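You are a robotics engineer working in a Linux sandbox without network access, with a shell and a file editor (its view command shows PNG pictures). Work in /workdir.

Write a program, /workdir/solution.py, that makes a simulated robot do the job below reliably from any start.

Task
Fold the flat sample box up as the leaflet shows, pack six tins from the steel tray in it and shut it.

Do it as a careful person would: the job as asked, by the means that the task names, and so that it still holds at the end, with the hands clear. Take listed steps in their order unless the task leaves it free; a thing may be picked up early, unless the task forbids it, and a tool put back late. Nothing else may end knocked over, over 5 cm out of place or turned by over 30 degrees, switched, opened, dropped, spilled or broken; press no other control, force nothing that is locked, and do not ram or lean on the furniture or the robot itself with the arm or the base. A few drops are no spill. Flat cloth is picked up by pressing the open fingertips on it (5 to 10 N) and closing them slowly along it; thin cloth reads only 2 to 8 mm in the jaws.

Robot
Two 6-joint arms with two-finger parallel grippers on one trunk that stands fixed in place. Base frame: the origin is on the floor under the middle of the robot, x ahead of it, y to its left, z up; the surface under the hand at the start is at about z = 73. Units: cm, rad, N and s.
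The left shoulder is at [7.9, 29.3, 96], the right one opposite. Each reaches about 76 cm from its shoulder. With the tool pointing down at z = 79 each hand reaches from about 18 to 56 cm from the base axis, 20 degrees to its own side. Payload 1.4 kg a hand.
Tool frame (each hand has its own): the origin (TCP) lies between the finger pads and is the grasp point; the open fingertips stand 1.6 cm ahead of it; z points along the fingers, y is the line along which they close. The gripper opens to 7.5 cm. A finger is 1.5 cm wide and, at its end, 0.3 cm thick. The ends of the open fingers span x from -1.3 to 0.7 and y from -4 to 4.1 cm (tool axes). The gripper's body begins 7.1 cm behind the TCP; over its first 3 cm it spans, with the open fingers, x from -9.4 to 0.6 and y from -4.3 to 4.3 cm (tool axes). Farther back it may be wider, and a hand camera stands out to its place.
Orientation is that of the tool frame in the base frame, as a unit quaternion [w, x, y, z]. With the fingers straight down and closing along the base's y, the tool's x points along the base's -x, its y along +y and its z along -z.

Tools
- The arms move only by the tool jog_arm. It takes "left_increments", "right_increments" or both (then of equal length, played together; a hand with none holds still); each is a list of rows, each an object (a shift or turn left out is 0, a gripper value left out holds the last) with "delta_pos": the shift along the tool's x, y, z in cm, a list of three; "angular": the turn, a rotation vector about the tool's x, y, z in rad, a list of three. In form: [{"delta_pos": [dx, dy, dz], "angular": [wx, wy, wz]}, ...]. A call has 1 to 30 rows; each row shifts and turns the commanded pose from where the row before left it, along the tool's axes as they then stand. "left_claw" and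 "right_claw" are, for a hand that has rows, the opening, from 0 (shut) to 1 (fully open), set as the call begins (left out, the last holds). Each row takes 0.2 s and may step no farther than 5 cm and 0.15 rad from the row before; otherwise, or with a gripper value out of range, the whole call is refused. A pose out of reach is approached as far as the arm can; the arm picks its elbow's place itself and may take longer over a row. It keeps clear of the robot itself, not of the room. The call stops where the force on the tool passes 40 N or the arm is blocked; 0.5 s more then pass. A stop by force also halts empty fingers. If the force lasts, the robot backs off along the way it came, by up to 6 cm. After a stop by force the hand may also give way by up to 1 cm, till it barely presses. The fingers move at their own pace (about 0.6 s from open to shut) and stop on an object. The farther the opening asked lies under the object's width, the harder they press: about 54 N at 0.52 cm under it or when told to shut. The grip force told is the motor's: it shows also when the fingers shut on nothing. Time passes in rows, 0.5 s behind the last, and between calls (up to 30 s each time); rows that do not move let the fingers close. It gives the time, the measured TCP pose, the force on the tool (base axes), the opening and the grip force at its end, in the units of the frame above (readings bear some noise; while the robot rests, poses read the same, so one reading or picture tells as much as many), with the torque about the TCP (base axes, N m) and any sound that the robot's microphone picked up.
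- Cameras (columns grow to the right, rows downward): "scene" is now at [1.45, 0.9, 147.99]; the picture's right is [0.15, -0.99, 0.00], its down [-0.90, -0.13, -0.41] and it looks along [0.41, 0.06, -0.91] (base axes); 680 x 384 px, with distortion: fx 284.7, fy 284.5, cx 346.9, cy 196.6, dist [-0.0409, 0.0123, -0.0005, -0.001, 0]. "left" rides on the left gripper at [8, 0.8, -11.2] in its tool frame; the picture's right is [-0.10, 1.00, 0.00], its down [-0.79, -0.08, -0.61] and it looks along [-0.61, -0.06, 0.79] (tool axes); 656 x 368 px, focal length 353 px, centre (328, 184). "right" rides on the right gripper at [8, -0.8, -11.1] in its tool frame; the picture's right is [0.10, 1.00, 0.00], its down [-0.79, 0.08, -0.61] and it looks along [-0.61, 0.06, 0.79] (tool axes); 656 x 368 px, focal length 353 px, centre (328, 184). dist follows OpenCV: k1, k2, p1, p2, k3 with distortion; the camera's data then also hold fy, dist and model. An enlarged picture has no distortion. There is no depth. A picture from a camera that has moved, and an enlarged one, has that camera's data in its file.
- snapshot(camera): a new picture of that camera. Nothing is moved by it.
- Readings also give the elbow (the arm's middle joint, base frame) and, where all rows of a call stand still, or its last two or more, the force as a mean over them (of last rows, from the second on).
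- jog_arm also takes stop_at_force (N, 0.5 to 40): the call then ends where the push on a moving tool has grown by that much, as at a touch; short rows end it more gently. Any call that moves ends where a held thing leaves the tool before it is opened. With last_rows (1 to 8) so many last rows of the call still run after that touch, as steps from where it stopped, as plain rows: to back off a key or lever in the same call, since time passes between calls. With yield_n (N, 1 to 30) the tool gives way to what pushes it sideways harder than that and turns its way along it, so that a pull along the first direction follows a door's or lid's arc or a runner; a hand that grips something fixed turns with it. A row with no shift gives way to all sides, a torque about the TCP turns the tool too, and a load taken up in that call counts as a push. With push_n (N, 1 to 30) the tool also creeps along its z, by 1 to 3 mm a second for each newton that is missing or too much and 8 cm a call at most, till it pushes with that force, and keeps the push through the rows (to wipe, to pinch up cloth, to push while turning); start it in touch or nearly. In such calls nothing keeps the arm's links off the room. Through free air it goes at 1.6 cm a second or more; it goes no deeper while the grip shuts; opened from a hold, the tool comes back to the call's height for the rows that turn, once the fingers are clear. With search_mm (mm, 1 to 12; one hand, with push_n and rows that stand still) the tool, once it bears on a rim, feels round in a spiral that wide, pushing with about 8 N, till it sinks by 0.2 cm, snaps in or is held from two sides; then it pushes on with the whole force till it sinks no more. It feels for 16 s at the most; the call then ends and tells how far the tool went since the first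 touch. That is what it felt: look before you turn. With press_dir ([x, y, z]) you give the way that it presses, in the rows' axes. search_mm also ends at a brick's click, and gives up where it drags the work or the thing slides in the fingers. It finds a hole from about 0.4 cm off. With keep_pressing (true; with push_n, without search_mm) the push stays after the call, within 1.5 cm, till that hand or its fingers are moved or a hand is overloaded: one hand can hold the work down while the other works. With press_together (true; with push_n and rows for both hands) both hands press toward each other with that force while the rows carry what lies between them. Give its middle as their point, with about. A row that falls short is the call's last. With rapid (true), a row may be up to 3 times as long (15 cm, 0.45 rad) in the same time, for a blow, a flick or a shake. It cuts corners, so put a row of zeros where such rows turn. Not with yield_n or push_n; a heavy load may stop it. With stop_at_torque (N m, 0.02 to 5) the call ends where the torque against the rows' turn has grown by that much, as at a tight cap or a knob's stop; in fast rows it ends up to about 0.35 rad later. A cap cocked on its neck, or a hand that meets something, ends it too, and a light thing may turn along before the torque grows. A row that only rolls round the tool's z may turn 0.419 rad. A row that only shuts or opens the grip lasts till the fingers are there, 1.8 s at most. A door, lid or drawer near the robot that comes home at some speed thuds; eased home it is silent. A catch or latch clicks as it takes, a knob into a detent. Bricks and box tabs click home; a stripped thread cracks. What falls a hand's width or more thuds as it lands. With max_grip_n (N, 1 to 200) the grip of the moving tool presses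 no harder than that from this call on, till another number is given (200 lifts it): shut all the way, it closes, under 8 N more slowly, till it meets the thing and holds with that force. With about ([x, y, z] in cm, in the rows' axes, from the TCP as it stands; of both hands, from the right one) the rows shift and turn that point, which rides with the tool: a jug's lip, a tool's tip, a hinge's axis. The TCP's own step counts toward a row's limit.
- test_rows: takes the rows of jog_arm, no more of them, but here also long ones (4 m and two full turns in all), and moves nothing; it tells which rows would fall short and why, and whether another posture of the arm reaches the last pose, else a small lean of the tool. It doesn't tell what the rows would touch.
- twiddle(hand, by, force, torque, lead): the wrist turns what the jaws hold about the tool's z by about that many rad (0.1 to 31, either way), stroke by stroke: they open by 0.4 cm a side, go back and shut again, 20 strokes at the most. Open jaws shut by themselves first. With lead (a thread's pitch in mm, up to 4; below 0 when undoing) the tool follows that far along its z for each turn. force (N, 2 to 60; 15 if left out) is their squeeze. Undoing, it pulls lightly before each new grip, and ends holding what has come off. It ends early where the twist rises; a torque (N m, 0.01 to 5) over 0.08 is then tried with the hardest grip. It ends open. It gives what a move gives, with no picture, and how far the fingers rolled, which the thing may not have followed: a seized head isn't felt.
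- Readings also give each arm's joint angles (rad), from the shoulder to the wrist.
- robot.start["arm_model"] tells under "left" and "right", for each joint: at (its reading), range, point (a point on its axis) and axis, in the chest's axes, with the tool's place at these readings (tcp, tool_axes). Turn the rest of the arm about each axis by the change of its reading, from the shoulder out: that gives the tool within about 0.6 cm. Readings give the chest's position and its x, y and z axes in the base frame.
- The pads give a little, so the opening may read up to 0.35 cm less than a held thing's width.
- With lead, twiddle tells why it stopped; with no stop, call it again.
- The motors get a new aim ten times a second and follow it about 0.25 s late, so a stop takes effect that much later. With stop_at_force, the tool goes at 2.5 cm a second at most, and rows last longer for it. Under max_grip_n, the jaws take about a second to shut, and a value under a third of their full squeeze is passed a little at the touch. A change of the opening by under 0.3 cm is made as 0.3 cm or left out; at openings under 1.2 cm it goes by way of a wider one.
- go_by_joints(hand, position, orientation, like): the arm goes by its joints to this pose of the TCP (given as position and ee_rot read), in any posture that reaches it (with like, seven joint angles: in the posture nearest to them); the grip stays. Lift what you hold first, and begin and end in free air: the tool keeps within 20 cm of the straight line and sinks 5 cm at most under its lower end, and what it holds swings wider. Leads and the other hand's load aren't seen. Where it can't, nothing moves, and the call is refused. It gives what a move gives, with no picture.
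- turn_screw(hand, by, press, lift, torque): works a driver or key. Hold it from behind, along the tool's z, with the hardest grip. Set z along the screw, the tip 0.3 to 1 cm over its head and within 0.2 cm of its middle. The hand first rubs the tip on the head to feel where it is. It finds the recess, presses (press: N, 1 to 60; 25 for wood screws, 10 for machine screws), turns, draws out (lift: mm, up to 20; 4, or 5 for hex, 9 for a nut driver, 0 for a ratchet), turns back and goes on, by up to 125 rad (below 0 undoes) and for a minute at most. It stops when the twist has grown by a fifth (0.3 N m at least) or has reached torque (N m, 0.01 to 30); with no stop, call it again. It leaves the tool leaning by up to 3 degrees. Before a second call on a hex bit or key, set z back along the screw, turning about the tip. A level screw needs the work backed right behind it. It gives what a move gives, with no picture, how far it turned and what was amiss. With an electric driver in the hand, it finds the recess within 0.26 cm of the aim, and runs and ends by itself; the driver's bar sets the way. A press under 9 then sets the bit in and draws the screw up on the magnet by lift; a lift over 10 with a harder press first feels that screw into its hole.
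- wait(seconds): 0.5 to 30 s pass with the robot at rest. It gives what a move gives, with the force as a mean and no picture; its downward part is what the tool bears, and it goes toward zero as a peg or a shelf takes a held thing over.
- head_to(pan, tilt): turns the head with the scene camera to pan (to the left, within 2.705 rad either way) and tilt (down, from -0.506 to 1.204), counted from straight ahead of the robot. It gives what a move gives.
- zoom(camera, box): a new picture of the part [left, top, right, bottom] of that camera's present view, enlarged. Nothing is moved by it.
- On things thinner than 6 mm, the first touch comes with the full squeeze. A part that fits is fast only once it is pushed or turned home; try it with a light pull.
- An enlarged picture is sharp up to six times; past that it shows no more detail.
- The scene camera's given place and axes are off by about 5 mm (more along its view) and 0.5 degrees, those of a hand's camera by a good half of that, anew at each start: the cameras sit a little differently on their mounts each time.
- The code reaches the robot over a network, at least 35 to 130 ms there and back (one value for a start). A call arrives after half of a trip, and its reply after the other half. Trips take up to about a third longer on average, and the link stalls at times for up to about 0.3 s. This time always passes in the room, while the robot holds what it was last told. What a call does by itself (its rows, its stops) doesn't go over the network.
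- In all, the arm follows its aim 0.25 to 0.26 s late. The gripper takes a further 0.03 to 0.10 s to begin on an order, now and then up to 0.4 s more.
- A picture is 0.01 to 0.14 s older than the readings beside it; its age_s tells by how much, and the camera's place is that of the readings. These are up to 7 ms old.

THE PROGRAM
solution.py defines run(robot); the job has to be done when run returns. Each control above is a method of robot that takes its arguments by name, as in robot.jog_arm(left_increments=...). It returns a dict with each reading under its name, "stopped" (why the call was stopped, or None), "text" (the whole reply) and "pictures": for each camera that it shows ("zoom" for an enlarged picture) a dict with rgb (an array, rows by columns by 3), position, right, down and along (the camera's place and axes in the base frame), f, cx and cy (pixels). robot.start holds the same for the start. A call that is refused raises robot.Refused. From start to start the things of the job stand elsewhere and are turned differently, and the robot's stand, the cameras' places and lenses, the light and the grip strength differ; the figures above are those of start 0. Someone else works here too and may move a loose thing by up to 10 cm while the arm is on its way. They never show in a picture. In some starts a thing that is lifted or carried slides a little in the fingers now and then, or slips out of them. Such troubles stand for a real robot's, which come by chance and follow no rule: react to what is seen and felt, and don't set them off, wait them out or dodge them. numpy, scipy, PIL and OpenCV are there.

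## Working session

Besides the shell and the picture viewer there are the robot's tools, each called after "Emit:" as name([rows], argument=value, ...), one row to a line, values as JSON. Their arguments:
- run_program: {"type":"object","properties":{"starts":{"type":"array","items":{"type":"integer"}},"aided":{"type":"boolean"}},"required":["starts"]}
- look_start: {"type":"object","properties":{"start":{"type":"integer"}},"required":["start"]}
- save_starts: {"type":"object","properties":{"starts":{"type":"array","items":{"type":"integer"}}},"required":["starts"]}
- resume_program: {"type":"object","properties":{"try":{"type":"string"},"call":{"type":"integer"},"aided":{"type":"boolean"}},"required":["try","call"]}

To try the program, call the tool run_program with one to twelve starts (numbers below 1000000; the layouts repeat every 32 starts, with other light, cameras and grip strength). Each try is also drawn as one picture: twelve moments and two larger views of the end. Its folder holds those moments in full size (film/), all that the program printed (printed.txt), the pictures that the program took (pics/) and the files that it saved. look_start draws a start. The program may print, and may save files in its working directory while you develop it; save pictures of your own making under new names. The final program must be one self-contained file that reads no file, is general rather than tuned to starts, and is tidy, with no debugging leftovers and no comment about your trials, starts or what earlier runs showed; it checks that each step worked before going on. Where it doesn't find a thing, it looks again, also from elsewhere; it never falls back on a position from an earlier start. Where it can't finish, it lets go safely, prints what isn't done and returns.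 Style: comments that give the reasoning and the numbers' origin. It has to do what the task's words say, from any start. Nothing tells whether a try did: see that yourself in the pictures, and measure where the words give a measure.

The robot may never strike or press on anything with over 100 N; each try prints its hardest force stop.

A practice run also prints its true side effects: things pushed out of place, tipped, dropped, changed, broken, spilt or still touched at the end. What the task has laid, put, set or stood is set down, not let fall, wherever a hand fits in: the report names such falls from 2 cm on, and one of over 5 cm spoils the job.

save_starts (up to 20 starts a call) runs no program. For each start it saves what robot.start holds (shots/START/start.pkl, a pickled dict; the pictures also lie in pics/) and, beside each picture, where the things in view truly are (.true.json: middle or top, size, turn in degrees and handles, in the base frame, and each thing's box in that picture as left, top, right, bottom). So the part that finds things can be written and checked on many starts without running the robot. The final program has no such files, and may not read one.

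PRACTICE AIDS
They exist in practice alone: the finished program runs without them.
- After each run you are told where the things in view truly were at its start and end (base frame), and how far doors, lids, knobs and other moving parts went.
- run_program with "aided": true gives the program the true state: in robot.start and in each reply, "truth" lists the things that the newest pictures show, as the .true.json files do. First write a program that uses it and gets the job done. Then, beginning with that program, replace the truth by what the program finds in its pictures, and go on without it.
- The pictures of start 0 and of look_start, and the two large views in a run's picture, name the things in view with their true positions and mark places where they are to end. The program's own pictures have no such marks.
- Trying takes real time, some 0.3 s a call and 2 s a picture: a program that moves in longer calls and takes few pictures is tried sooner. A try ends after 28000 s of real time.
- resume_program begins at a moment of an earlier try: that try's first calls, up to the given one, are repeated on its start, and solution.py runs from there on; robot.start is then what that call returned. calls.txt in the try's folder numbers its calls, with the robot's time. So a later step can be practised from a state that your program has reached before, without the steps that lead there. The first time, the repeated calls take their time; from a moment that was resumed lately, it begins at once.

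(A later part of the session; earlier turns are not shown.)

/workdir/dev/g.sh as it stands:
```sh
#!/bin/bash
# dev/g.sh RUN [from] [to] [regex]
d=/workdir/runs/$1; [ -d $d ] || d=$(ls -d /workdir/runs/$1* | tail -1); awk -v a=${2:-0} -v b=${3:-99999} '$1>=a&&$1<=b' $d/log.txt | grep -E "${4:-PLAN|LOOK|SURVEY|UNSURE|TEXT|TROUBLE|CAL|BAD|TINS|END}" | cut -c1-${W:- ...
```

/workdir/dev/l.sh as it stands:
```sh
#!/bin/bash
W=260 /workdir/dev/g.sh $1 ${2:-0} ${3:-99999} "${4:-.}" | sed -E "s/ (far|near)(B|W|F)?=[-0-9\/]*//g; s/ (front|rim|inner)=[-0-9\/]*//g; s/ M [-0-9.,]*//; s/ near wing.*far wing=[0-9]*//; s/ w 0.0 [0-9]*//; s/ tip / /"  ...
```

```bash
cd /workdir; W=170 dev/g.sh 073_start80 519 610 . | sed -E 's/ M [-0-9.,]*//; s/ w 0.0 [0-9]*//'
```

```text
519 TINS 6 edge 20.8 tray 42,29,7 stand ['55,-52,92,7'] loose 6 packed []
519 STEP doubling the front wall t=706 real=1324
519 PLAN left m0.3 z 0.2,-0.7,-0.7 | at 0,-2,2 z -0.0,0.3,-1.0
520 r tip 0.1,-2.1,3.4 z -0.01,0.26,-0.97 e 0.0,-0.1,0.0 F 3,-0,-0
521 check r 70/80 w1/374 s58 box 38.6,-19.2,-0.2  front=49 rim=53 inner=10 far=82 farF=81 farB=84 near=83 nearF=72 nearB=83
522 r tip 0.2,-1.8,1.1 z -0.01,0.27,-0.96 e 0.1,0.1,0.2 F -2,-1,2
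523 r tip 0.1,-1.8,0.4 z -0.01,0.27,-0.96 e 0.1,0.1,0.3 F -0,-0,2
524 r tip 0.2,-1.7,0.1 z -0.01,0.27,-0.96 e 0.1,0.1,0.2 F -0,1,2
525 r tip 0.1,-1.7,-0.1 z -0.01,0.27,-0.96 e 0.0,0.2,0.2 F -3,-1,1
526 r tip 0.1,-1.7,-0.2 z -0.01,0.27,-0.96 e 0.0,0.2,0.4 F -2,-1,8
527 r tip 0.1,-1.9,-0.4 z -0.00,0.25,-0.97 e -1.0,1.7,1.5 F 2,-1,24
528 l tip -0.7,15.2,10.9 z 0.21,-0.69,-0.69 e 0.0,0.2,0.4 F -0,0,2 w 5.0 0
529 check l 25/31 w0/67 s20 box 38.1,-19.3,-0.5  front=49 rim=53 inner=10 far=82 farF=81 farB=84 near=83 nearF=72 nearB=83
530 l tip -0.2,12.8,6.2 z 0.20,-0.70,-0.69 e -0.2,0.0,0.2 F -4,3,2 w 5.0 0
531 l tip 0.2,10.3,6.6 z 0.21,-0.70,-0.69 e -0.0,0.1,0.5 F -1,3,0 w 5.0 0
532 l tip 0.0,7.8,6.2 z 0.22,-0.69,-0.69 e 0.0,0.0,0.5 F -5,5,4 w 4.51 0
533 l tip -0.0,6.4,5.7 z 0.21,-0.69,-0.69 e 0.0,0.0,0.5 F -5,7,4 w 4.9 0
534 l tip 0.0,5.9,5.0 z 0.20,-0.59,-0.78 e 0.1,-0.1,0.6 F -3,5,3 w 4.9 0
535 l tip 0.1,5.7,4.1 z 0.21,-0.51,-0.84 e 0.2,-0.5,0.7 F -4,6,4 w 4.9 0
536 TEXT ['stopped in row 1 (left hand): the held thing left the tool; the commanded pose is now the measured one']
537 l tip 0.0,5.6,3.5 z 0.20,-0.43,-0.88 e 0.4,-0.9,1.1 F -1,4,14 w 4.17 3
537 l tip 0.0,5.6,3.5 z 0.20,-0.43,-0.88 e 0.4,-0.9,1.1 F -1,4,14 w 4.17 3
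538 l tip 0.1,5.6,3.4 z 0.21,-0.43,-0.88 e 0.5,-1.3,1.3 F 1,3,12 w 4.17 2
539 l tip 0.2,5.8,3.2 z 0.22,-0.29,-0.93 e 0.7,-1.9,1.8 F -1,7,21 w 3.5 14
540 l tip -0.2,6.5,5.1 z 0.21,-0.68,-0.70 e -0.2,0.1,-0.6 F 3,-4,-2 w 4.87 0
541 l tip -0.1,6.1,5.1 z 0.20,-0.59,-0.78 e -0.3,0.3,-0.3 F -7,6,1 w 4.87 1
542 l tip 0.1,5.6,4.4 z 0.21,-0.52,-0.83 e -0.2,-0.1,0.1 F -6,5,3 w 4.87 1
543 l tip 0.3,5.7,3.3 z 0.22,-0.42,-0.88 e 0.1,-0.4,0.3 F -4,5,4 w 4.09 0
544 l tip 0.3,5.9,3.0 z 0.22,-0.28,-0.93 e 0.4,-0.9,0.8 F -4,5,11 w 3.25 6
545 l tip 0.4,5.9,2.7 z 0.22,-0.28,-0.94 e 0.7,-1.2,1.1 F -3,6,15 w 3.25 5
546 l tip 0.4,6.1,2.5 z 0.22,-0.15,-0.96 e 1.0,-1.8,1.3 F -1,2,18 w 2.62 22
547 TEXT ['stopped in row 1 (left hand): the held thing left the tool; the commanded pose is now the measured one']
548 l tip -0.7,8.1,0.7 z 0.18,-0.06,-0.98 e 0.3,-0.5,0.1 F 5,-6,3 w 2.34 5
548 l tip -0.7,8.1,0.7 z 0.18,-0.06,-0.98 e 0.3,-0.5,0.1 F 5,-6,3 w 2.34 5
549 TEXT ['stopped in row 2 (left hand): the held thing left the tool; the commanded pose is now the measured one']
550 l tip -0.6,8.3,1.6 z 0.18,-0.08,-0.98 e -0.3,0.5,-0.2 F -2,3,-2 w 1.89 5
550 l tip -0.6,8.3,1.6 z 0.18,-0.08,-0.98 e -0.3,0.5,-0.2 F -2,3,-2 w 1.89 5
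551 l tip -0.7,9.1,1.5 z 0.18,-0.05,-0.98 e -0.8,1.8,-0.5 F -6,7,-4 w 0.88 51
552 l tip -0.1,7.6,1.7 z 0.21,-0.39,-0.90 e -0.1,0.3,-0.3 F 5,-5,-4 w 2.48 4
553 l tip -0.1,8.1,1.6 z 0.21,-0.37,-0.91 e -0.2,0.8,-0.4 F 3,-4,-1 w 1.85 49
554 l tip -0.1,8.4,1.3 z 0.21,-0.08,-0.97 e 0.4,-0.1,0.6 F -4,4,7 w 0.84 53
555 l tip -0.2,8.2,1.6 z 0.21,-0.08,-0.97 e -0.3,0.9,-0.4 F -6,8,-5 w 0.84 52
556 l tip -0.1,7.4,1.9 z 0.21,-0.39,-0.90 e -0.1,0.1,-0.1 F 4,-5,-1 w 2.27 4
557 l tip -0.2,7.8,2.0 z 0.21,-0.38,-0.90 e -0.2,0.5,-0.1 F 4,-5,2 w 1.78 50
558 l tip -0.1,8.2,1.6 z 0.21,-0.09,-0.97 e 0.5,-0.3,0.9 F -4,3,10 w 0.88 53
559 l tip -0.1,8.0,1.9 z 0.21,-0.09,-0.97 e -0.1,0.7,-0.1 F -7,9,-1 w 0.84 52
560 l tip -0.1,7.3,2.0 z 0.20,-0.39,-0.90 e -0.1,0.1,-0.1 F 6,-4,1 w 2.42 3
561 l tip -0.1,7.7,1.9 z 0.21,-0.38,-0.90 e -0.1,0.4,-0.1 F 5,-5,2 w 1.85 48
562 l tip 0.0,8.1,1.7 z 0.21,-0.09,-0.97 e 0.4,-0.5,0.9 F 3,-5,11 w 0.88 53
563 l tip 0.0,8.0,1.9 z 0.21,-0.09,-0.97 e -0.0,0.6,-0.1 F -5,6,-1 w 0.88 54
564 r tip -0.3,-0.2,4.4 z -0.06,0.35,-0.93 e -0.8,1.5,1.7 F 0,0,-3
565 l tip 0.0,7.3,2.1 z 0.21,-0.12,-0.97 e 0.0,0.0,0.0 F -2,3,-1 w 7.49 0
566 l tip -1.2,7.8,7.4 z 0.21,-0.13,-0.97 e -0.0,-0.1,0.0 F 3,-5,-2 w 7.46 0
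567 LOOK l 30/31 w0/290 s28 r8 box 38.5,-18.8,-1.0  front=49 rim=43 inner=64 far=85 farF=81 farB=84 near=83 nearF=73 nearB=83
567 STEP doubling the front wall t=767 real=1462
567 PLAN left m0.4 z 0.2,-0.5,-0.9 | at 0,-2,2 z -0.0,0.3,-1.0
568 l tip -9.5,56.6,24.2 z 0.01,0.00,-1.00 e -0.1,-0.1,-0.2 F 4,1,1 w 7.46 0
569 r tip -0.7,-0.5,5.3 z -0.06,0.35,-0.93 e -0.6,1.4,1.9 F 4,0,-2
570 r tip -0.1,-1.8,3.8 z -0.01,0.27,-0.96 e -0.2,0.2,0.4 F -1,-1,2
571 check r 80/87 w3/356 s71 box 38.4,-18.3,0.5  front=49 rim=42 inner=64 far=85 farF=80 farB=84 near=85 nearF=76 nearB=82
572 r tip -0.1,-1.8,1.3 z -0.01,0.27,-0.96 e -0.1,0.1,0.4 F -5,-1,1
573 r tip -0.1,-1.8,0.7 z -0.01,0.27,-0.96 e -0.2,0.2,0.5 F 0,-0,2
574 r tip -0.1,-1.8,0.2 z -0.01,0.26,-0.96 e -0.2,0.1,0.3 F -4,-0,2
575 r tip -0.1,-1.8,-0.0 z -0.01,0.27,-0.96 e -0.2,0.2,0.4 F -1,-2,3
576 r tip -0.2,-1.8,-0.3 z -0.01,0.26,-0.96 e -0.2,0.1,0.4 F 0,-0,3
577 r tip -0.1,-1.8,-0.3 z -0.01,0.27,-0.96 e -0.2,0.1,0.6 F -4,-2,7
578 r tip -0.1,-2.0,-0.5 z -0.01,0.26,-0.97 e -1.3,1.6,1.7 F -2,-0,26
579 l tip -0.8,13.0,10.2 z 0.21,-0.47,-0.86 e -0.1,0.1,0.1 F -5,4,2 w 4.76 0
580 check l 25/26 w0/136 s24 box 38.2,-18.6,0.1  front=49 rim=42 inner=64 far=85 farF=80 farB=84 near=85 nearF=76 nearB=82
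581 l tip -0.1,11.1,5.3 z 0.20,-0.48,-0.85 e -0.1,-0.0,0.2 F -4,5,2 w 4.76 0
582 l tip 0.2,8.7,4.8 z 0.21,-0.47,-0.86 e 0.0,-0.1,0.3 F -5,6,4 w 4.76 0
583 l tip 0.2,7.1,4.6 z 0.22,-0.46,-0.86 e 0.2,-0.2,0.4 F -4,7,3 w 4.17 0
584 l tip 0.0,6.2,3.7 z 0.21,-0.46,-0.86 e 0.2,-0.2,0.5 F -3,5,3 w 4.58 1
585 l tip 0.0,6.1,3.4 z 0.21,-0.45,-0.87 e 0.2,-0.1,0.4 F -4,6,4 w 4.58 1
586 l tip 0.0,6.0,3.4 z 0.21,-0.45,-0.87 e 0.2,-0.0,0.3 F 1,0,3 w 4.58 1
587 l tip 0.0,6.0,3.1 z 0.20,-0.42,-0.89 e 0.2,0.0,0.3 F -3,6,4 w 4.09 0
588 l tip 0.1,6.2,2.5 z 0.21,-0.27,-0.94 e 0.3,-0.1,0.4 F -4,7,3 w 3.22 1
589 l tip 0.2,6.5,2.0 z 0.22,-0.13,-0.97 e 0.4,-0.4,0.4 F -3,6,3 w 2.27 1
590 l tip 0.3,6.8,1.9 z 0.22,-0.12,-0.97 e 0.7,-0.8,0.2 F 4,-7,1 w 1.78 1
591 l tip 0.2,7.1,1.9 z 0.21,-0.12,-0.97 e 0.2,-0.1,-0.1 F -1,-2,-0 w 1.08 53
592 l tip 0.1,6.8,2.2 z 0.21,-0.41,-0.89 e 0.1,-0.4,0.1 F 4,-6,-1 w 2.42 2
593 l tip 0.1,7.0,2.2 z 0.21,-0.41,-0.89 e 0.1,-0.3,0.1 F 3,-6,0 w 2.13 52
594 l tip 0.2,7.4,1.9 z 0.22,-0.11,-0.97 e 0.7,-1.2,1.1 F 2,-4,13 w 1.08 48
595 l tip 0.2,7.2,2.2 z 0.22,-0.11,-0.97 e 0.2,-0.1,0.1 F -1,-3,1 w 1.05 48
596 l tip 0.1,6.9,2.2 z 0.21,-0.41,-0.89 e 0.0,-0.4,0.1 F 4,-6,-2 w 2.42 2
597 l tip 0.0,7.0,2.2 z 0.21,-0.40,-0.89 e 0.0,-0.3,0.1 F 6,-10,0 w 2.13 52
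598 l tip 0.2,7.4,1.9 z 0.22,-0.11,-0.97 e 0.7,-1.1,1.1 F 5,-8,13 w 1.08 48
599 l tip 0.3,7.3,2.1 z 0.22,-0.12,-0.97 e 0.2,-0.0,0.1 F 0,-5,2 w 1.05 47
600 l tip -0.0,6.9,2.1 z 0.21,-0.41,-0.89 e 0.0,-0.4,0.1 F 5,-6,-1 w 2.42 2
601 l tip 0.0,7.0,2.1 z 0.21,-0.40,-0.89 e 0.0,-0.3,0.1 F 4,-7,0 w 2.13 52
602 l tip 0.3,7.4,1.9 z 0.22,-0.11,-0.97 e 0.7,-1.1,1.1 F 0,-2,11 w 1.05 49
603 l tip 0.3,7.3,2.1 z 0.22,-0.12,-0.97 e 0.3,-0.0,0.1 F -4,0,1 w 1.08 50
604 r tip 0.2,-1.5,2.6 z -0.01,0.28,-0.96 e -0.1,0.1,0.1 F 3,0,-3
605 l tip 0.0,7.4,2.1 z 0.21,-0.12,-0.97 e -0.0,0.0,0.1 F -3,3,-1 w 7.49 0
606 l tip -1.1,8.0,7.2 z 0.21,-0.12,-0.97 e 0.0,0.0,-0.1 F 1,-0,-2 w 7.49 0
607 LOOK l 23/24 w0/265 s21 r0 box 38.3,-17.9,-0.7  front=49 rim=42 inner=64 far=85 farF=80 farB=84 near=86 nearF=76 nearB=82
607 STEP doubling the front wall t=818 real=1567
607 PLAN left m0.7 z 0.2,-0.4,-0.9 | at -2,-5,2 z 0.1,0.2,-1.0
608 l tip -9.0,55.7,24.2 z 0.00,0.00,-1.00 e -0.1,-0.1,-0.2 F 4,1,1 w 7.49 0
609 r tip -2.0,-4.3,3.5 z 0.12,0.23,-0.97 e -0.1,0.2,0.1 F 5,1,-1
610 check r 50/53 w1/399 s46 box 38.2,-17.5,0.0  front=50 rim=42 inner=64 far=85 farF=81 farB=84 near=86 nearF=76 nearB=82
```

```bash
cd /workdir; sed -n 515,600p dev/src/h_skills.py; grep -h "wall top turns\|inner wall turns" -o runs/073_start80/*.txt | head; for r in 68 71 85 90 91 95 65 73 76 83 94; do echo == $r; W=130 dev/g.sh 073_start$r 0 9999 'STEP doubling|PLAN|LOOK|TEXT|TROUBLE|STEP fold' | awk '/STEP doubling/{f=1} /wing/{f=0} f' | grep -v STEP | sed -E 's/ (far|near)(B|W|F)?=[-0-9\/]*//g; s/ box [-0-9.,]* //' | awk '/PLAN (left|right) m/{g++} g>=2' | cut -c1-110; done
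```

```text
            poses.append(box @ frames_of(turn, points + along * X - turn @ [0, -0.5 * flip, TIP - 1.5]))
        sweep = self.sweep(box, push)[-len(SHUTTING):]
        stages = [Stage(0, self.folded(box, back=SHUTTING[k][0], lid=SHUTTING[k][1], flap=flap), ("flap", "lid"), sweep[k]) for k, flap in steps]
        cost = np.array([abs(along - middle) / 10 + abs(lean + 10) / 25 + abs(skew) / 60 for along, lean, _, skew in options])
        return self.best_push(box, OTHER[push.hand], np.array(poses), stages, [-box[:3, 1]] * len(stages), cost)

    def lead(self, push, steps, most=27):
        """Take a push through some of its steps, pressing down with no more than so many newtons."""
        hand, box = push.hand, self.world.box()
        for k in steps:
            pose, normal = box @ push.poses[k], box[:3, :3] @ push.normals[k]
            for _ in range(2):
                self.steer({hand: pose}, **{hand + "_claw": push.stages[k].opening / OPEN}, max_grip_n=30)
                if self.force(hand)[2] > most:
                    raise Jam("the card has jammed")
                lag = (apply(pose, TIP * Z) - apply(self.world.tool(hand), TIP * Z)) @ normal
                if lag < (0.35 if k == steps[-1] else 0.6):
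                    break

    def push(self, push, last=None):
        """Run a push up to its last pose under load, or up to the one before last."""
        hand = push.hand
        self.approach(hand, push.poses[0], push.stages[0].opening)
        poses = self.world.box() @ push.poses
        self.move(hand, poses[:2], speed=7)
        self.lead(push, range(len(push.normals))[2:last])
        return poses

    def roll(self, push):
        """Roll the inner wall down, then shut the jaws on the double wall so that its tabs reach their slots."""
        hand = push.hand
        _, _, _, _, eased, *_, shut, drawn = self.push(push, 5)
        # The descending top may drag the ears inward. Eased off, they spring part of the way back.
        for most in np.array([11, 14, 18]) + 4 * min(self.setbacks, 2):
            with suppress(Jam):
                self.lead(push, range(5, len(push.normals)), most)
                break
            self.move(hand, eased, speed=7, opening=push.stages[4].opening)
        else:
            raise Jam("the ears block the inner wall")
        self.steer({hand: shut}, **{hand + "_claw": 2 / OPEN})
        self.move(hand, [shut] * 5, speed=5, opening=0, grip=200)
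        self.ratchet(hand, turn_about(apply(shut, TIP * Z), rad(-17) * self.world.box()[:3, 0]) @ shut, shut)
        self.unhold(OTHER[hand])  # the box now turns square to the pads
        self.set_jaws(hand, OPEN)  # wide, or a wall that springs open would cling between the fingers
        self.move(hand, drawn, speed=8)

    def ratchet(self, hand, back, ahead):
        """Rock the shut jaws on the double wall, which shears its inner half down, till both tabs have clicked.

        They rock back open, unless the wall is still too thick: then the tabs drag on the floor, and that lifts them.
        """
        for _ in range(3):
            if self.clicks >= 2:
                return
            self.move(hand, [self.here(hand)] * 2 + [back], speed=5, opening=2.4 if self.world.opening[hand] < 1.1 else 0, grip=200)
            self.move(hand, [back] * 4, speed=5, opening=0, grip=200)
            self.move(hand, [ahead] * 2, speed=4, push=-12 * Z)
            self.move(hand, ahead, speed=4)

    def squeeze(self, plan):
        """Work the tabs of a wall that is doubled already into their slots."""
        hand = plan.hand
        self.unhold(OTHER[hand])
        self.approach(hand, plan.poses[0], plan.stages[0].opening)
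        above, upright, leaning, drawn = self.world.box() @ plan.poses
        self.move(hand, [above, upright], speed=7)
        for _ in range(3):
            self.move(hand, [upright] * 5, speed=5, opening=0, grip=200)
            self.move(hand, [leaning] * 2, speed=4, push=-14 * Z)
            self.move(hand, [leaning] * 3 + [upright], speed=5, opening=2.6)
            if self.clicks >= 2:
                break
        self.set_jaws(hand, OPEN)
        self.move(hand, drawn, speed=8)

    def plan_press(self, box, points, touched):
        """A hand and its pose to press on one of these points (box frame)."""
        found = {hand: self.plan_hold(box, hand, points, [Stage(0, self.folded(box))], touched) for hand in HANDS}
        return max(((plan[0], hand, plan[1]) for hand, plan in found.items() if plan), key=lambda plan: plan[0], default=(0,))[1:]

    def press(self, hand, place, forces, drop=0.0):
        self.hold(hand, place, forces[0], drop)
        for force in forces[1:]:
            self.move(hand, [self.held[hand]] * 2, speed=4, push=-force * Z)
        self.unhold(hand)
== 68
334 PLAN right m-1.1 z 0.4,-0.4,-0.8
346 LOOK r 41/44 w12/237 s34 front=42 rim=50 inner=7
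346 PLAN left m-0.1 z 0.4,-0.7,-0.7 | at 0,-5,2 z 0.2,0.1,-1.0
367 TEXT ['stopped in row 2 (left hand): the held thing left the tool; the commanded pose is now the measured 
386 LOOK l 26/27 w0/254 s27 r3 front=89 rim=74 inner=105
386 PLAN right m0.9 z -0.0,0.0,-1.0
396 TEXT ['heard: click, click']
400 LOOK r 22/22 w4/210 s22 front=89 rim=85 inner=94
400 PLAN right | at 0,7,7 z -0.0,0.0,-1.0
411 LOOK r 39/40 w1/276 s40 front=90 rim=85 inner=94
== 71
354 PLAN right m-0.1 z -0.0,-0.4,-0.9
366 LOOK r 25/25 w12/309 s21 front=42 rim=50 inner=7
366 PLAN left m-0.6 z 0.5,-0.6,-0.6 | at 0,-5,2 z 0.2,0.1,-1.0
387 TEXT ['stopped in row 1 (left hand): the held thing left the tool; the commanded pose is now the measured 
390 TEXT ['stopped in row 2 (left hand): the held thing left the tool; the commanded pose is now the measured 
393 TEXT ['stopped in row 1 (left hand): the held thing left the tool; the commanded pose is now the measured 
411 LOOK l 41/42 w0/243 s43 r15 front=89 rim=74 inner=105
411 PLAN right m0.9 z -0.0,0.0,-1.0
419 TEXT ['heard: click, click']
422 LOOK r 25/26 w6/230 s23 front=89 rim=85 inner=94
422 PLAN right | at 0,7,7 z 0.0,-0.0,-1.0
433 LOOK r 43/44 w3/306 s43 front=90 rim=85 inner=94
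== 85
304 PLAN right m-0.1 z 0.0,-0.4,-0.9
316 LOOK r 25/25 w6/316 s24 front=42 rim=50 inner=7
316 PLAN left m0.2 z 0.4,-0.7,-0.7 | at 0,-5,2 z 0.2,0.1,-1.0
355 LOOK l 13/15 w0/222 s14 r-5 front=89 rim=74 inner=105
355 PLAN right m0.9 z -0.0,-0.0,-1.0
361 TEXT ['heard: click, click']
365 LOOK r 26/28 w3/233 s25 front=89 rim=85 inner=94
365 PLAN right | at 0,7,7 z 0.0,-0.0,-1.0
376 LOOK r 40/43 w1/296 s40 front=90 rim=85 inner=94
== 90
330 PLAN right m-0.2 z -0.0,-0.4,-0.9
342 LOOK r 29/29 w18/318 s22 front=42 rim=50 inner=7
342 PLAN slide right at -10,0,4 z 0.1,0.0,-1.0 | at -10,0,8 z 0.1,0.0,-1.0 to 41.0,-21.0,6.0
354 PLAN left m0.1 z 0.4,-0.7,-0.7 | at 0,-2,2 z 0.1,0.2,-1.0
375 TROUBLE the ears block the inner wall ['double_front', 'roll_front', 'roll']
384 PLAN left m0.1 z 0.4,-0.7,-0.7 | at 0,-2,2 z 0.0,0.3,-1.0
405 TEXT ['stopped in row 1 (left hand): the held thing left the tool; the commanded pose is now the measured 
423 LOOK l 35/39 w3/252 s32 r12 front=91 rim=74 inner=105
423 PLAN right m1.0 z -0.0,0.0,-1.0
431 TEXT ['heard: click, click']
435 LOOK r 26/28 w2/236 s25 front=89 rim=85 inner=94
435 PLAN right | at 0,7,7 z 0.0,-0.0,-1.0
445 LOOK r 43/45 w3/312 s42 front=90 rim=85 inner=94
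== 91
490 PLAN right m-1.2 z 0.4,-0.3,-0.9
502 LOOK r 56/58 w4/232 s54 front=42 rim=50 inner=7
502 PLAN left m-0.6 z 0.5,-0.6,-0.6 | at -2,-5,2 z 0.1,0.2,-1.0
523 TEXT ['stopped in row 1 (left hand): the held thing left the tool; the commanded pose is now the measured 
526 TEXT ['stopped in row 2 (left hand): the held thing left the tool; the commanded pose is now the measured 
545 LOOK l 26/27 w0/230 s27 r-4 front=89 rim=74 inner=105
545 PLAN right m0.9 z 0.0,-0.0,-1.0
552 TEXT ['heard: click, click']
556 LOOK r 25/28 w4/219 s23 front=89 rim=85 inner=94
556 PLAN right | at 0,7,7 z 0.0,-0.0,-1.0
568 LOOK r 40/43 w0/290 s40 front=90 rim=85 inner=94
== 95
313 PLAN right m-0.1 z 0.0,-0.4,-0.9
325 LOOK r 24/24 w6/302 s23 front=42 rim=50 inner=7
325 PLAN left m0.2 z 0.4,-0.7,-0.7 | at 0,-5,2 z 0.2,0.1,-1.0
364 LOOK l 16/18 w0/231 s17 r-1 front=89 rim=74 inner=105
364 PLAN right m0.9 z -0.0,-0.0,-1.0
370 TEXT ['heard: click, click']
374 LOOK r 23/23 w3/220 s23 front=89 rim=85 inner=94
374 PLAN right | at 0,7,7 z -0.0,-0.0,-1.0
385 LOOK r 40/40 w0/293 s42 front=90 rim=85 inner=94
== 65
317 PLAN right m-0.4 z -0.0,-0.5,-0.9
329 LOOK r 26/27 w9/316 s23 front=42 rim=50 inner=7
329 PLAN left m0.1 z 0.4,-0.7,-0.7 | at 0,-2,2 z 0.0,0.3,-1.0
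352 TROUBLE the ears block the inner wall ['double_front', 'roll_front', 'roll']
361 PLAN left m0.2 z 0.4,-0.5,-0.7 | at 0,-2,2 z 0.0,0.3,-1.0
381 TEXT ['stopped in row 1 (left hand): the held thing left the tool; the commanded pose is now the measured 
384 TEXT ['stopped in row 2 (left hand): the held thing left the tool; the commanded pose is now the measured 
404 LOOK l 33/34 w0/250 s35 r6 front=89 rim=74 inner=105
404 PLAN right m0.9 z -0.0,0.0,-1.0
411 TEXT ['heard: click, click']
415 LOOK r 26/27 w6/225 s24 front=89 rim=85 inner=94
415 PLAN right | at 0,7,7 z -0.0,-0.0,-1.0
426 LOOK r 43/44 w2/301 s44 front=90 rim=85 inner=94
== 73
308 PLAN right m-0.2 z -0.0,-0.5,-0.9
320 LOOK r 30/30 w6/307 s29 front=42 rim=50 inner=7
320 PLAN left m0.3 z 0.2,-0.7,-0.7 | at -2,-2,2 z 0.0,0.3,-1.0
368 PLAN right m0.9 z -0.0,-0.0,-1.0
373 TEXT ['heard: click, click']
377 LOOK r 27/28 w1/228 s28 front=89 rim=85 inner=94
377 PLAN right | at 0,7,7 z 0.0,-0.0,-1.0
390 LOOK r 42/44 w0/301 s43 front=90 rim=85 inner=94
== 76
337 PLAN right m-0.1 z -0.0,-0.4,-0.9
349 LOOK r 27/27 w21/302 s18 front=42 rim=50 inner=7
349 PLAN left m0.1 z 0.4,-0.7,-0.7 | at 0,-5,2 z 0.2,0.1,-1.0
373 TEXT ['stopped in row 2 (left hand): the held thing left the tool; the commanded pose is now the measured 
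392 LOOK l 36/37 w0/274 s38 r14 front=89 rim=74 inner=105
392 PLAN right m0.9 z -0.0,0.0,-1.0
399 TEXT ['heard: click, click']
403 LOOK r 23/24 w5/222 s22 front=89 rim=85 inner=94
403 PLAN right | at 0,7,7 z -0.0,-0.0,-1.0
415 LOOK r 41/42 w3/289 s41 front=90 rim=85 inner=94
== 83
340 PLAN right m-0.4 z 0.0,-0.4,-0.9
352 LOOK r 26/27 w26/313 s14 front=42 rim=50 inner=7
352 PLAN left m0.2 z 0.4,-0.7,-0.7 | at 0,-5,2 z 0.2,0.1,-1.0
370 TEXT ['stopped in row 2 (left hand): the held thing left the tool; the commanded pose is now the measured 
373 TEXT ['stopped in row 2 (left hand): the held thing left the tool; the commanded pose is now the measured 
392 LOOK l 31/33 w0/275 s32 r14 front=89 rim=74 inner=105
392 PLAN right m0.9 z -0.0,0.0,-1.0
399 TEXT ['heard: click, click']
403 LOOK r 23/24 w4/228 s22 front=89 rim=85 inner=94
403 PLAN right | at 0,7,7 z -0.0,-0.0,-1.0
413 LOOK r 43/44 w2/307 s44 front=90 rim=85 inner=94
== 94
279 PLAN right m-0.1 z -0.0,-0.4,-0.9
291 LOOK r 23/24 w15/302 s17 front=42 rim=50 inner=7
291 PLAN left m-0.6 z 0.5,-0.6,-0.6 | at 0,-5,2 z 0.2,0.1,-1.0
334 LOOK l 27/29 w1/235 s27 r3 front=89 rim=74 inner=105
334 PLAN right m0.9 z -0.0,0.0,-1.0
340 TEXT ['heard: click, click']
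344 LOOK r 19/21 w2/214 s18 front=89 rim=85 inner=94
344 PLAN right | at 0,7,7 z -0.0,0.0,-1.0
354 LOOK r 36/37 w2/264 s37 front=90 rim=85 inner=94
```

```bash
cd /workdir; sed -n 1,47p dev/src/h_skills.py; sed -n 306,345p dev/src/h_skills.py; sed -n 384,411p dev/src/h_skills.py; for a in "80 449 481" "85 290 316" "73 308 320"; do set -- $a; echo == $1; W=150 dev/g.sh 073_start$1 $2 $3 . | sed -E 's/ (far|near)(B|W|F)?=[-0-9\/]*//g' | awk '/PLAN right m/{f=1} f'; done
```

```text
# ---------------------------------------------------------------- ways of handling card
YIELD, SET = 15.0, 0.6  # a crease keeps this share of what it was bent beyond so many degrees
STANDING = 45  # a side at a greater angle can be taken by its faces
FLAT = 12  # a panel lifted by fewer degrees has its edge within a centimetre of the table
STEEP = 42  # from this angle on its edge slides up a pad that pushes it


def rest_after(angle):
    return SET * max(angle - YIELD, 0)


def points_on(*panels):
    """Places for a fingertip on flat panels, 1.5 cm or more from their edges."""
    grid = np.array(list(product(np.arange(-7.5, 8, 2.5), [*np.arange(-29.8, 16, 2.5), INNER_END - 1.55])))
    points = np.vstack([grid[NET[name].outside(grid) < -1.5] for name in panels])
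    return np.column_stack([points, np.full(len(points), CARD)])


SIDES = ("near", "far")
# The panels that are folded in the jaws: the length from crease to edge, the
# farthest that they are bent, and the places along the crease, the best first.
PINCHED = {"near": (4.97, 138, (0, 2.5, -2.5)), "far": (4.97, 138, (0, 2.5, -2.5)), "rim": (5.34, 98, (-2.7,)),
           "near wing": (4.14, 172, (-21.3, -19.5, -23)), "far wing": (4.14, 172, (-21.3, -19.5, -23)), "flap": (4.2, 93, (0, 3, -3))}
DOUBLE_WALL = ("front", "rim", "inner", "near front ear", "far front ear")
WALL_HEIGHT = 5.3
WALL_TOP = np.array([[u, 7.3, WALL_HEIGHT] for u in (0, 3, -3, 6, -6)])  # places for a fingertip on it, once it is locked
# The back wall's and the lid's angles once the wings have entered; the wings' roots then hold the back wall against its ears.
SHUTTING = [(87, 65), (86, 70), (86, 75), (86, 80), (86, 84), (87, 93)]
SQUARE = dict.fromkeys(("near", "far", "near front ear", "far front ear"), 89)
# Rolling the inner wall down: the front wall's angle and the bend at its top. The wall stands after the first three.
ROLL = [(58, 62), (72, 70), (86, 62), (88, 80), (88, 100), (88, 120), (89, 140), (89, 158)]
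SQUEEZED = np.array([0, 7.3, 2.0])  # where the fingertips shut on the double wall
TUCK_V = 6.0  # how far in the flap's edge is bent; the inner wall's face is at 6.8
LID_LEVER = 8.5  # how far from its crease the lid is pushed


def front_shape(front, bend, gripped=False):
    """The creases' angles for a bend at the front wall's top, which has two.

    Pinched, the weaker crease takes nearly all; a grip that clamps the inner one leaves it to the outer.
    """
    rim = max(bend - 14, 0.6 * bend) if gripped else min(0.88 * bend, 45 + 0.22 * bend)
    return {"front": front, "rim": rim, "inner": bend - rim}


            if found and (best is None or found[0] + push.merit > best[0]):
                best = found[0] + push.merit, (push, found[1])

    def gripping(self, box, name, way, points, shapes, opening, touched=()):
        """A hand comes from a direction (of the flat net), takes a panel by its faces and leads it through shapes.

        Points gives the grip's place for each of the hand's two ways round. The
        first shape is the present one, the last but one is passed on the way
        back, and in the last the jaws let go. Gives the best plan for each hand.
        """
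        options = [(flip, skew) for flip in (1, -1) for skew in (0, 12, -12, 24, -24)]
        grips = np.array([frame(axes(-way, flip * np.cross(Z, way)) @ rot(Y * rad(skew)), [*points[flip], CARD / 2])
                          for flip, skew in options])
        frames = [self.folded(box, **shape) for shape in shapes[:1] + shapes + shapes[-1:]]
        poses = np.stack([at[name] @ grips for at in frames], 1)
        poses[:, :2, :3, :3] = poses[:, 2:3, :3, :3]
        depth = ((NET[name].outline - points[1]) @ way[:2]).max()
        for k in (0, -1):
            poses[:, k, :3, 3] += (depth + 3.2) * frames[k][name][:3, :3] @ way
        stages = [Stage(width, at, (name, NET[name].parent, *touched))
                  for width, at in zip([opening] * 2 + [CARD] * (len(shapes) - 2) + [2.0] * 2, frames)]
        cost = np.array([abs(skew) / 30 + opening / 7 for _, skew in options])
        return [self.best_push(box, hand, poses, stages, [Z] * len(stages), cost) for hand in HANDS]

    def turn(self, plan, grip=30):
        hand = plan.hand
        self.approach(hand, plan.poses[0], plan.stages[0].opening)
        poses = self.world.box() @ plan.poses
        self.move(hand, poses[:2], speed=7)
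        self.move(hand, [between(poses[1], poses[2], share) for share in (0.25, 0.5, 0.75, 1, 1)], opening=0, grip=grip)
        if self.world.opening[hand] < 0.1:
            self.set_jaws(hand, plan.stages[0].opening)  # the pads give by as much as the card is thick, so they may hold it after all
            raise Trouble("the jaws have missed the card")
        self.move(hand, poses[3:-3], speed=8)
        self.steer({hand: poses[-4]})
        self.move(hand, poses[-3:-1], speed=10)
        self.set_jaws(hand, plan.stages[-1].opening, rows=2)
        self.move(hand, poses[-1], speed=10)

        return self.with_holder(box, pushes, WALL_TOP, DOUBLE_WALL)

    def plan_bend(self, box, top):
        """One hand takes the inner wall and bends it over, while the table bears the foot of the leaning front wall."""
        front, rest = self.angle("front"), self.angle("rim", "inner")
        low, after = min(front, 27), rest_after(top - YIELD)
        course = list(zip(np.linspace(front, low, 6), np.linspace(rest, top, 6))) + [(low + 10, (top + after) / 2), (44, after)]
        points = {flip: (-2 * flip, RIM_V - 0.1 + TIP) for flip in (1, -1)}
        plans = self.gripping(box, "inner", Y, points, [{}] + [front_shape(*step, gripped=True) for step in course], 3.0, DOUBLE_WALL)
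        return max(filter(None, plans), key=lambda plan: plan.merit, default=None)

    def plan_scoop(self, box):
        """Shut fingers go under the inner wall's lifted edge and push the front wall upright by it.

        The front crease has the longest lever, so it yields while the others only spring by 30 degrees.
        """
        front, rest = self.angle("front"), self.angle("rim", "inner")
        rising = [(angle, rest + 27) for angle in np.linspace(front + 8, 88, 5)]
        shapes = [{}] + [front_shape(*step) for step in rising + [(66, rest + 12), (40, rest - 4)]]
        options = [(first, last, flip, skew) for first in (-35, -45) for last in (-25, -35, -45) for flip in (1, -1) for skew in (0, 12, -12, 22, -22)]
        turns = np.array([[jaw_turn(box[:3, 1], first + share * (last - first), flip, skew) for share in (0, 0, 0.25, 0.5, 0.75, 1, 1, 1)]
                          for first, last, flip, skew in options])
        poses, stages, normals, cost = self.following(box, "inner", (0, 16.7), shapes, turns, [0] * len(shapes), touched=("rim", "front"))
        cost += np.array([abs(skew) / 70 for *_, skew in options])
        # The edge is little over a centimetre up, so the tips go in along the table before they rise.
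        poses, stages = np.insert(poses, 2, frame(p=-1.5 * box[:3, 1]) @ poses[:, 1], 1), [*stages[:2], *stages[1:]]
        return self.with_holder(box, [self.best_push(box, hand, poses, stages, normals[:1] + normals[:-2], cost) for hand in HANDS], points_on("floor"))

== 80
469 PLAN right m-0.1 z -0.0,-0.3,-1.0
470 l tip -10.0,57.7,24.5 z 0.01,-0.00,-1.00 e 0.1,0.1,0.0 F 3,0,1 M -0.03,-0.04,0.05 w 0.0 38
471 r tip -2.5,-1.5,2.5 z -0.00,0.01,-1.00 e 0.1,0.1,-0.1 F 0,1,-3 M 0.02,-0.07,0.00 w 0.0 40
472 r tip -1.7,13.2,10.2 z -0.00,-0.30,-0.95 e 0.2,-0.2,0.2 F -4,-3,0 M 0.01,-0.01,0.06 w 3.01 0
473 check r 57/61 w3/370 s50 box 38.9,-19.4,-0.7  front=41 rim=22 inner=9
474 r tip -1.8,11.7,3.7 z -0.00,-0.29,-0.96 e 0.2,0.3,0.4 F 2,3,1 M -0.02,0.06,-0.07 w 3.01 0
475 r tip -1.9,11.6,3.6 z -0.00,-0.29,-0.96 e 0.1,0.2,0.3 F -1,-1,2 M -0.07,0.15,0.00 w 0.21 53
476 r tip -2.0,12.5,3.1 z 0.00,0.84,-0.54 e -0.0,0.3,0.6 F 0,-2,5 M -0.22,0.10,0.05 w 0.21 53
477 r tip -2.0,12.5,3.0 z -0.01,0.84,-0.54 e 0.0,0.6,1.2 F -5,-0,7 M -0.25,-0.16,-0.21 w 0.21 53
478 r tip -1.9,11.7,3.7 z 0.00,0.14,-0.99 e 0.0,0.3,0.2 F -5,-2,-0 M 0.04,0.05,0.01 w 0.21 53
479 r tip -1.9,11.8,3.7 z -0.00,0.14,-0.99 e 0.1,0.3,0.2 F -3,-2,1 M 0.07,0.00,0.05 w 1.99 0
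480 r tip -1.9,10.8,10.5 z -0.00,0.14,-0.99 e 0.1,0.3,0.1 F 1,2,-1 M 0.07,0.00,-0.02 w 1.99 0
481 LOOK r 27/27 w8/301 s25 box 38.7,-19.6,-0.4  front=42 rim=50 inner=7
481 STEP doubling the front wall t=660 real=1240
481 PLAN left m0.3 z 0.2,-0.7,-0.7 | at 0,-2,2 z -0.0,0.3,-1.0
== 85
304 PLAN right m-0.1 z 0.0,-0.4,-0.9
305 l tip -6.8,61.8,24.3 z 0.00,-0.00,-1.00 e -0.1,-0.1,-0.2 F 5,1,3 M -0.03,-0.08,0.10 w 0.0 36
306 r tip -3.1,-4.3,3.0 z -0.01,0.01,-1.00 e -0.3,0.0,-0.5 F 3,0,-3 M -0.02,-0.06,0.00 w 0.0 40
307 r tip -2.1,14.2,9.4 z -0.00,-0.43,-0.90 e -0.1,-0.2,-0.2 F -6,-5,0 M -0.00,-0.04,0.05 w 2.99 0
308 check r 62/69 w0/374 s55 box 40.9,-22.9,3.7  front=41 rim=16 inner=8
309 r tip -2.2,11.3,3.2 z -0.01,-0.42,-0.91 e -0.2,-0.0,0.0 F -5,-2,3 M 0.01,0.04,-0.06 w 2.99 0
310 r tip -2.2,11.1,3.3 z -0.01,-0.43,-0.90 e -0.3,-0.3,0.1 F -3,-1,4 M -0.03,-0.08,-0.03 w 0.26 51
311 r tip -2.1,12.7,3.9 z -0.00,0.87,-0.50 e -0.1,0.4,1.3 F -2,-2,12 M -0.49,-0.20,-0.02 w 0.26 51
312 r tip -2.2,12.8,3.7 z -0.01,0.87,-0.50 e -0.1,0.9,2.5 F -1,-4,16 M -0.48,-0.24,-0.04 w 0.26 51
313 r tip -2.4,11.5,3.5 z -0.01,0.15,-0.99 e -0.4,0.1,0.0 F -4,-1,1 M 0.05,0.10,0.01 w 0.23 51
314 r tip -2.3,11.5,3.5 z -0.01,0.14,-0.99 e -0.3,0.1,0.1 F -3,-1,1 M 0.07,0.05,-0.01 w 2.03 0
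315 r tip -2.0,10.6,10.3 z -0.01,0.14,-0.99 e -0.0,0.1,-0.1 F 6,1,-1 M 0.00,-0.00,-0.01 w 2.03 0
316 LOOK r 25/25 w6/316 s24 box 40.6,-22.8,3.2  front=42 rim=50 inner=7
316 STEP doubling the front wall t=482 real=936
316 PLAN left m0.2 z 0.4,-0.7,-0.7 | at 0,-5,2 z 0.2,0.1,-1.0
== 73
308 PLAN right m-0.2 z -0.0,-0.5,-0.9
309 l tip -1.0,60.3,24.2 z 0.00,-0.01,-1.00 e 0.2,0.0,-0.2 F -1,-1,-1 M 0.00,-0.06,0.02 w 0.0 41
310 r tip -0.3,-1.9,3.0 z 0.00,0.00,-1.00 e -0.2,0.1,0.0 F 3,-1,-4 M -0.01,-0.04,0.04 w 0.0 40
311 r tip -1.9,14.7,9.8 z 0.01,-0.47,-0.88 e 0.1,0.0,0.3 F -6,-6,0 M -0.01,-0.05,0.05 w 2.99 0
312 check r 65/76 w2/358 s54 box 40.3,-20.9,7.7  front=42 rim=15 inner=7
313 r tip -2.2,11.5,3.6 z 0.00,-0.47,-0.88 e -0.2,0.2,0.4 F -1,0,1 M -0.02,0.02,-0.05 w 2.99 0
314 r tip -2.2,11.5,3.6 z -0.00,-0.47,-0.88 e -0.2,0.1,0.4 F -4,-3,1 M 0.04,0.02,-0.05 w 0.22 54
315 r tip -2.1,12.4,3.2 z 0.00,0.84,-0.55 e -0.1,0.2,0.7 F -0,-2,6 M -0.26,0.03,0.11 w 0.22 54
316 r tip -2.1,12.5,2.8 z -0.01,0.84,-0.54 e -0.1,0.4,1.1 F -4,0,7 M -0.19,-0.11,-0.06 w 0.24 54
317 r tip -2.1,11.5,3.8 z 0.00,0.13,-0.99 e -0.2,0.1,0.3 F -5,-1,1 M 0.04,0.00,0.01 w 0.22 54
318 r tip -2.1,11.5,3.8 z 0.01,0.14,-0.99 e -0.2,0.1,0.3 F -0,-0,2 M 0.01,0.04,-0.00 w 2.02 0
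319 r tip -2.3,10.7,10.5 z 0.00,0.13,-0.99 e -0.2,0.2,0.0 F 1,1,-4 M 0.05,-0.06,-0.04 w 2.02 0
320 LOOK r 30/30 w6/307 s29 box 39.8,-21.0,8.0  front=42 rim=50 inner=7
320 STEP doubling the front wall t=480 real=938
320 PLAN left m0.3 z 0.2,-0.7,-0.7 | at -2,-2,2 z 0.0,0.3,-1.0
```

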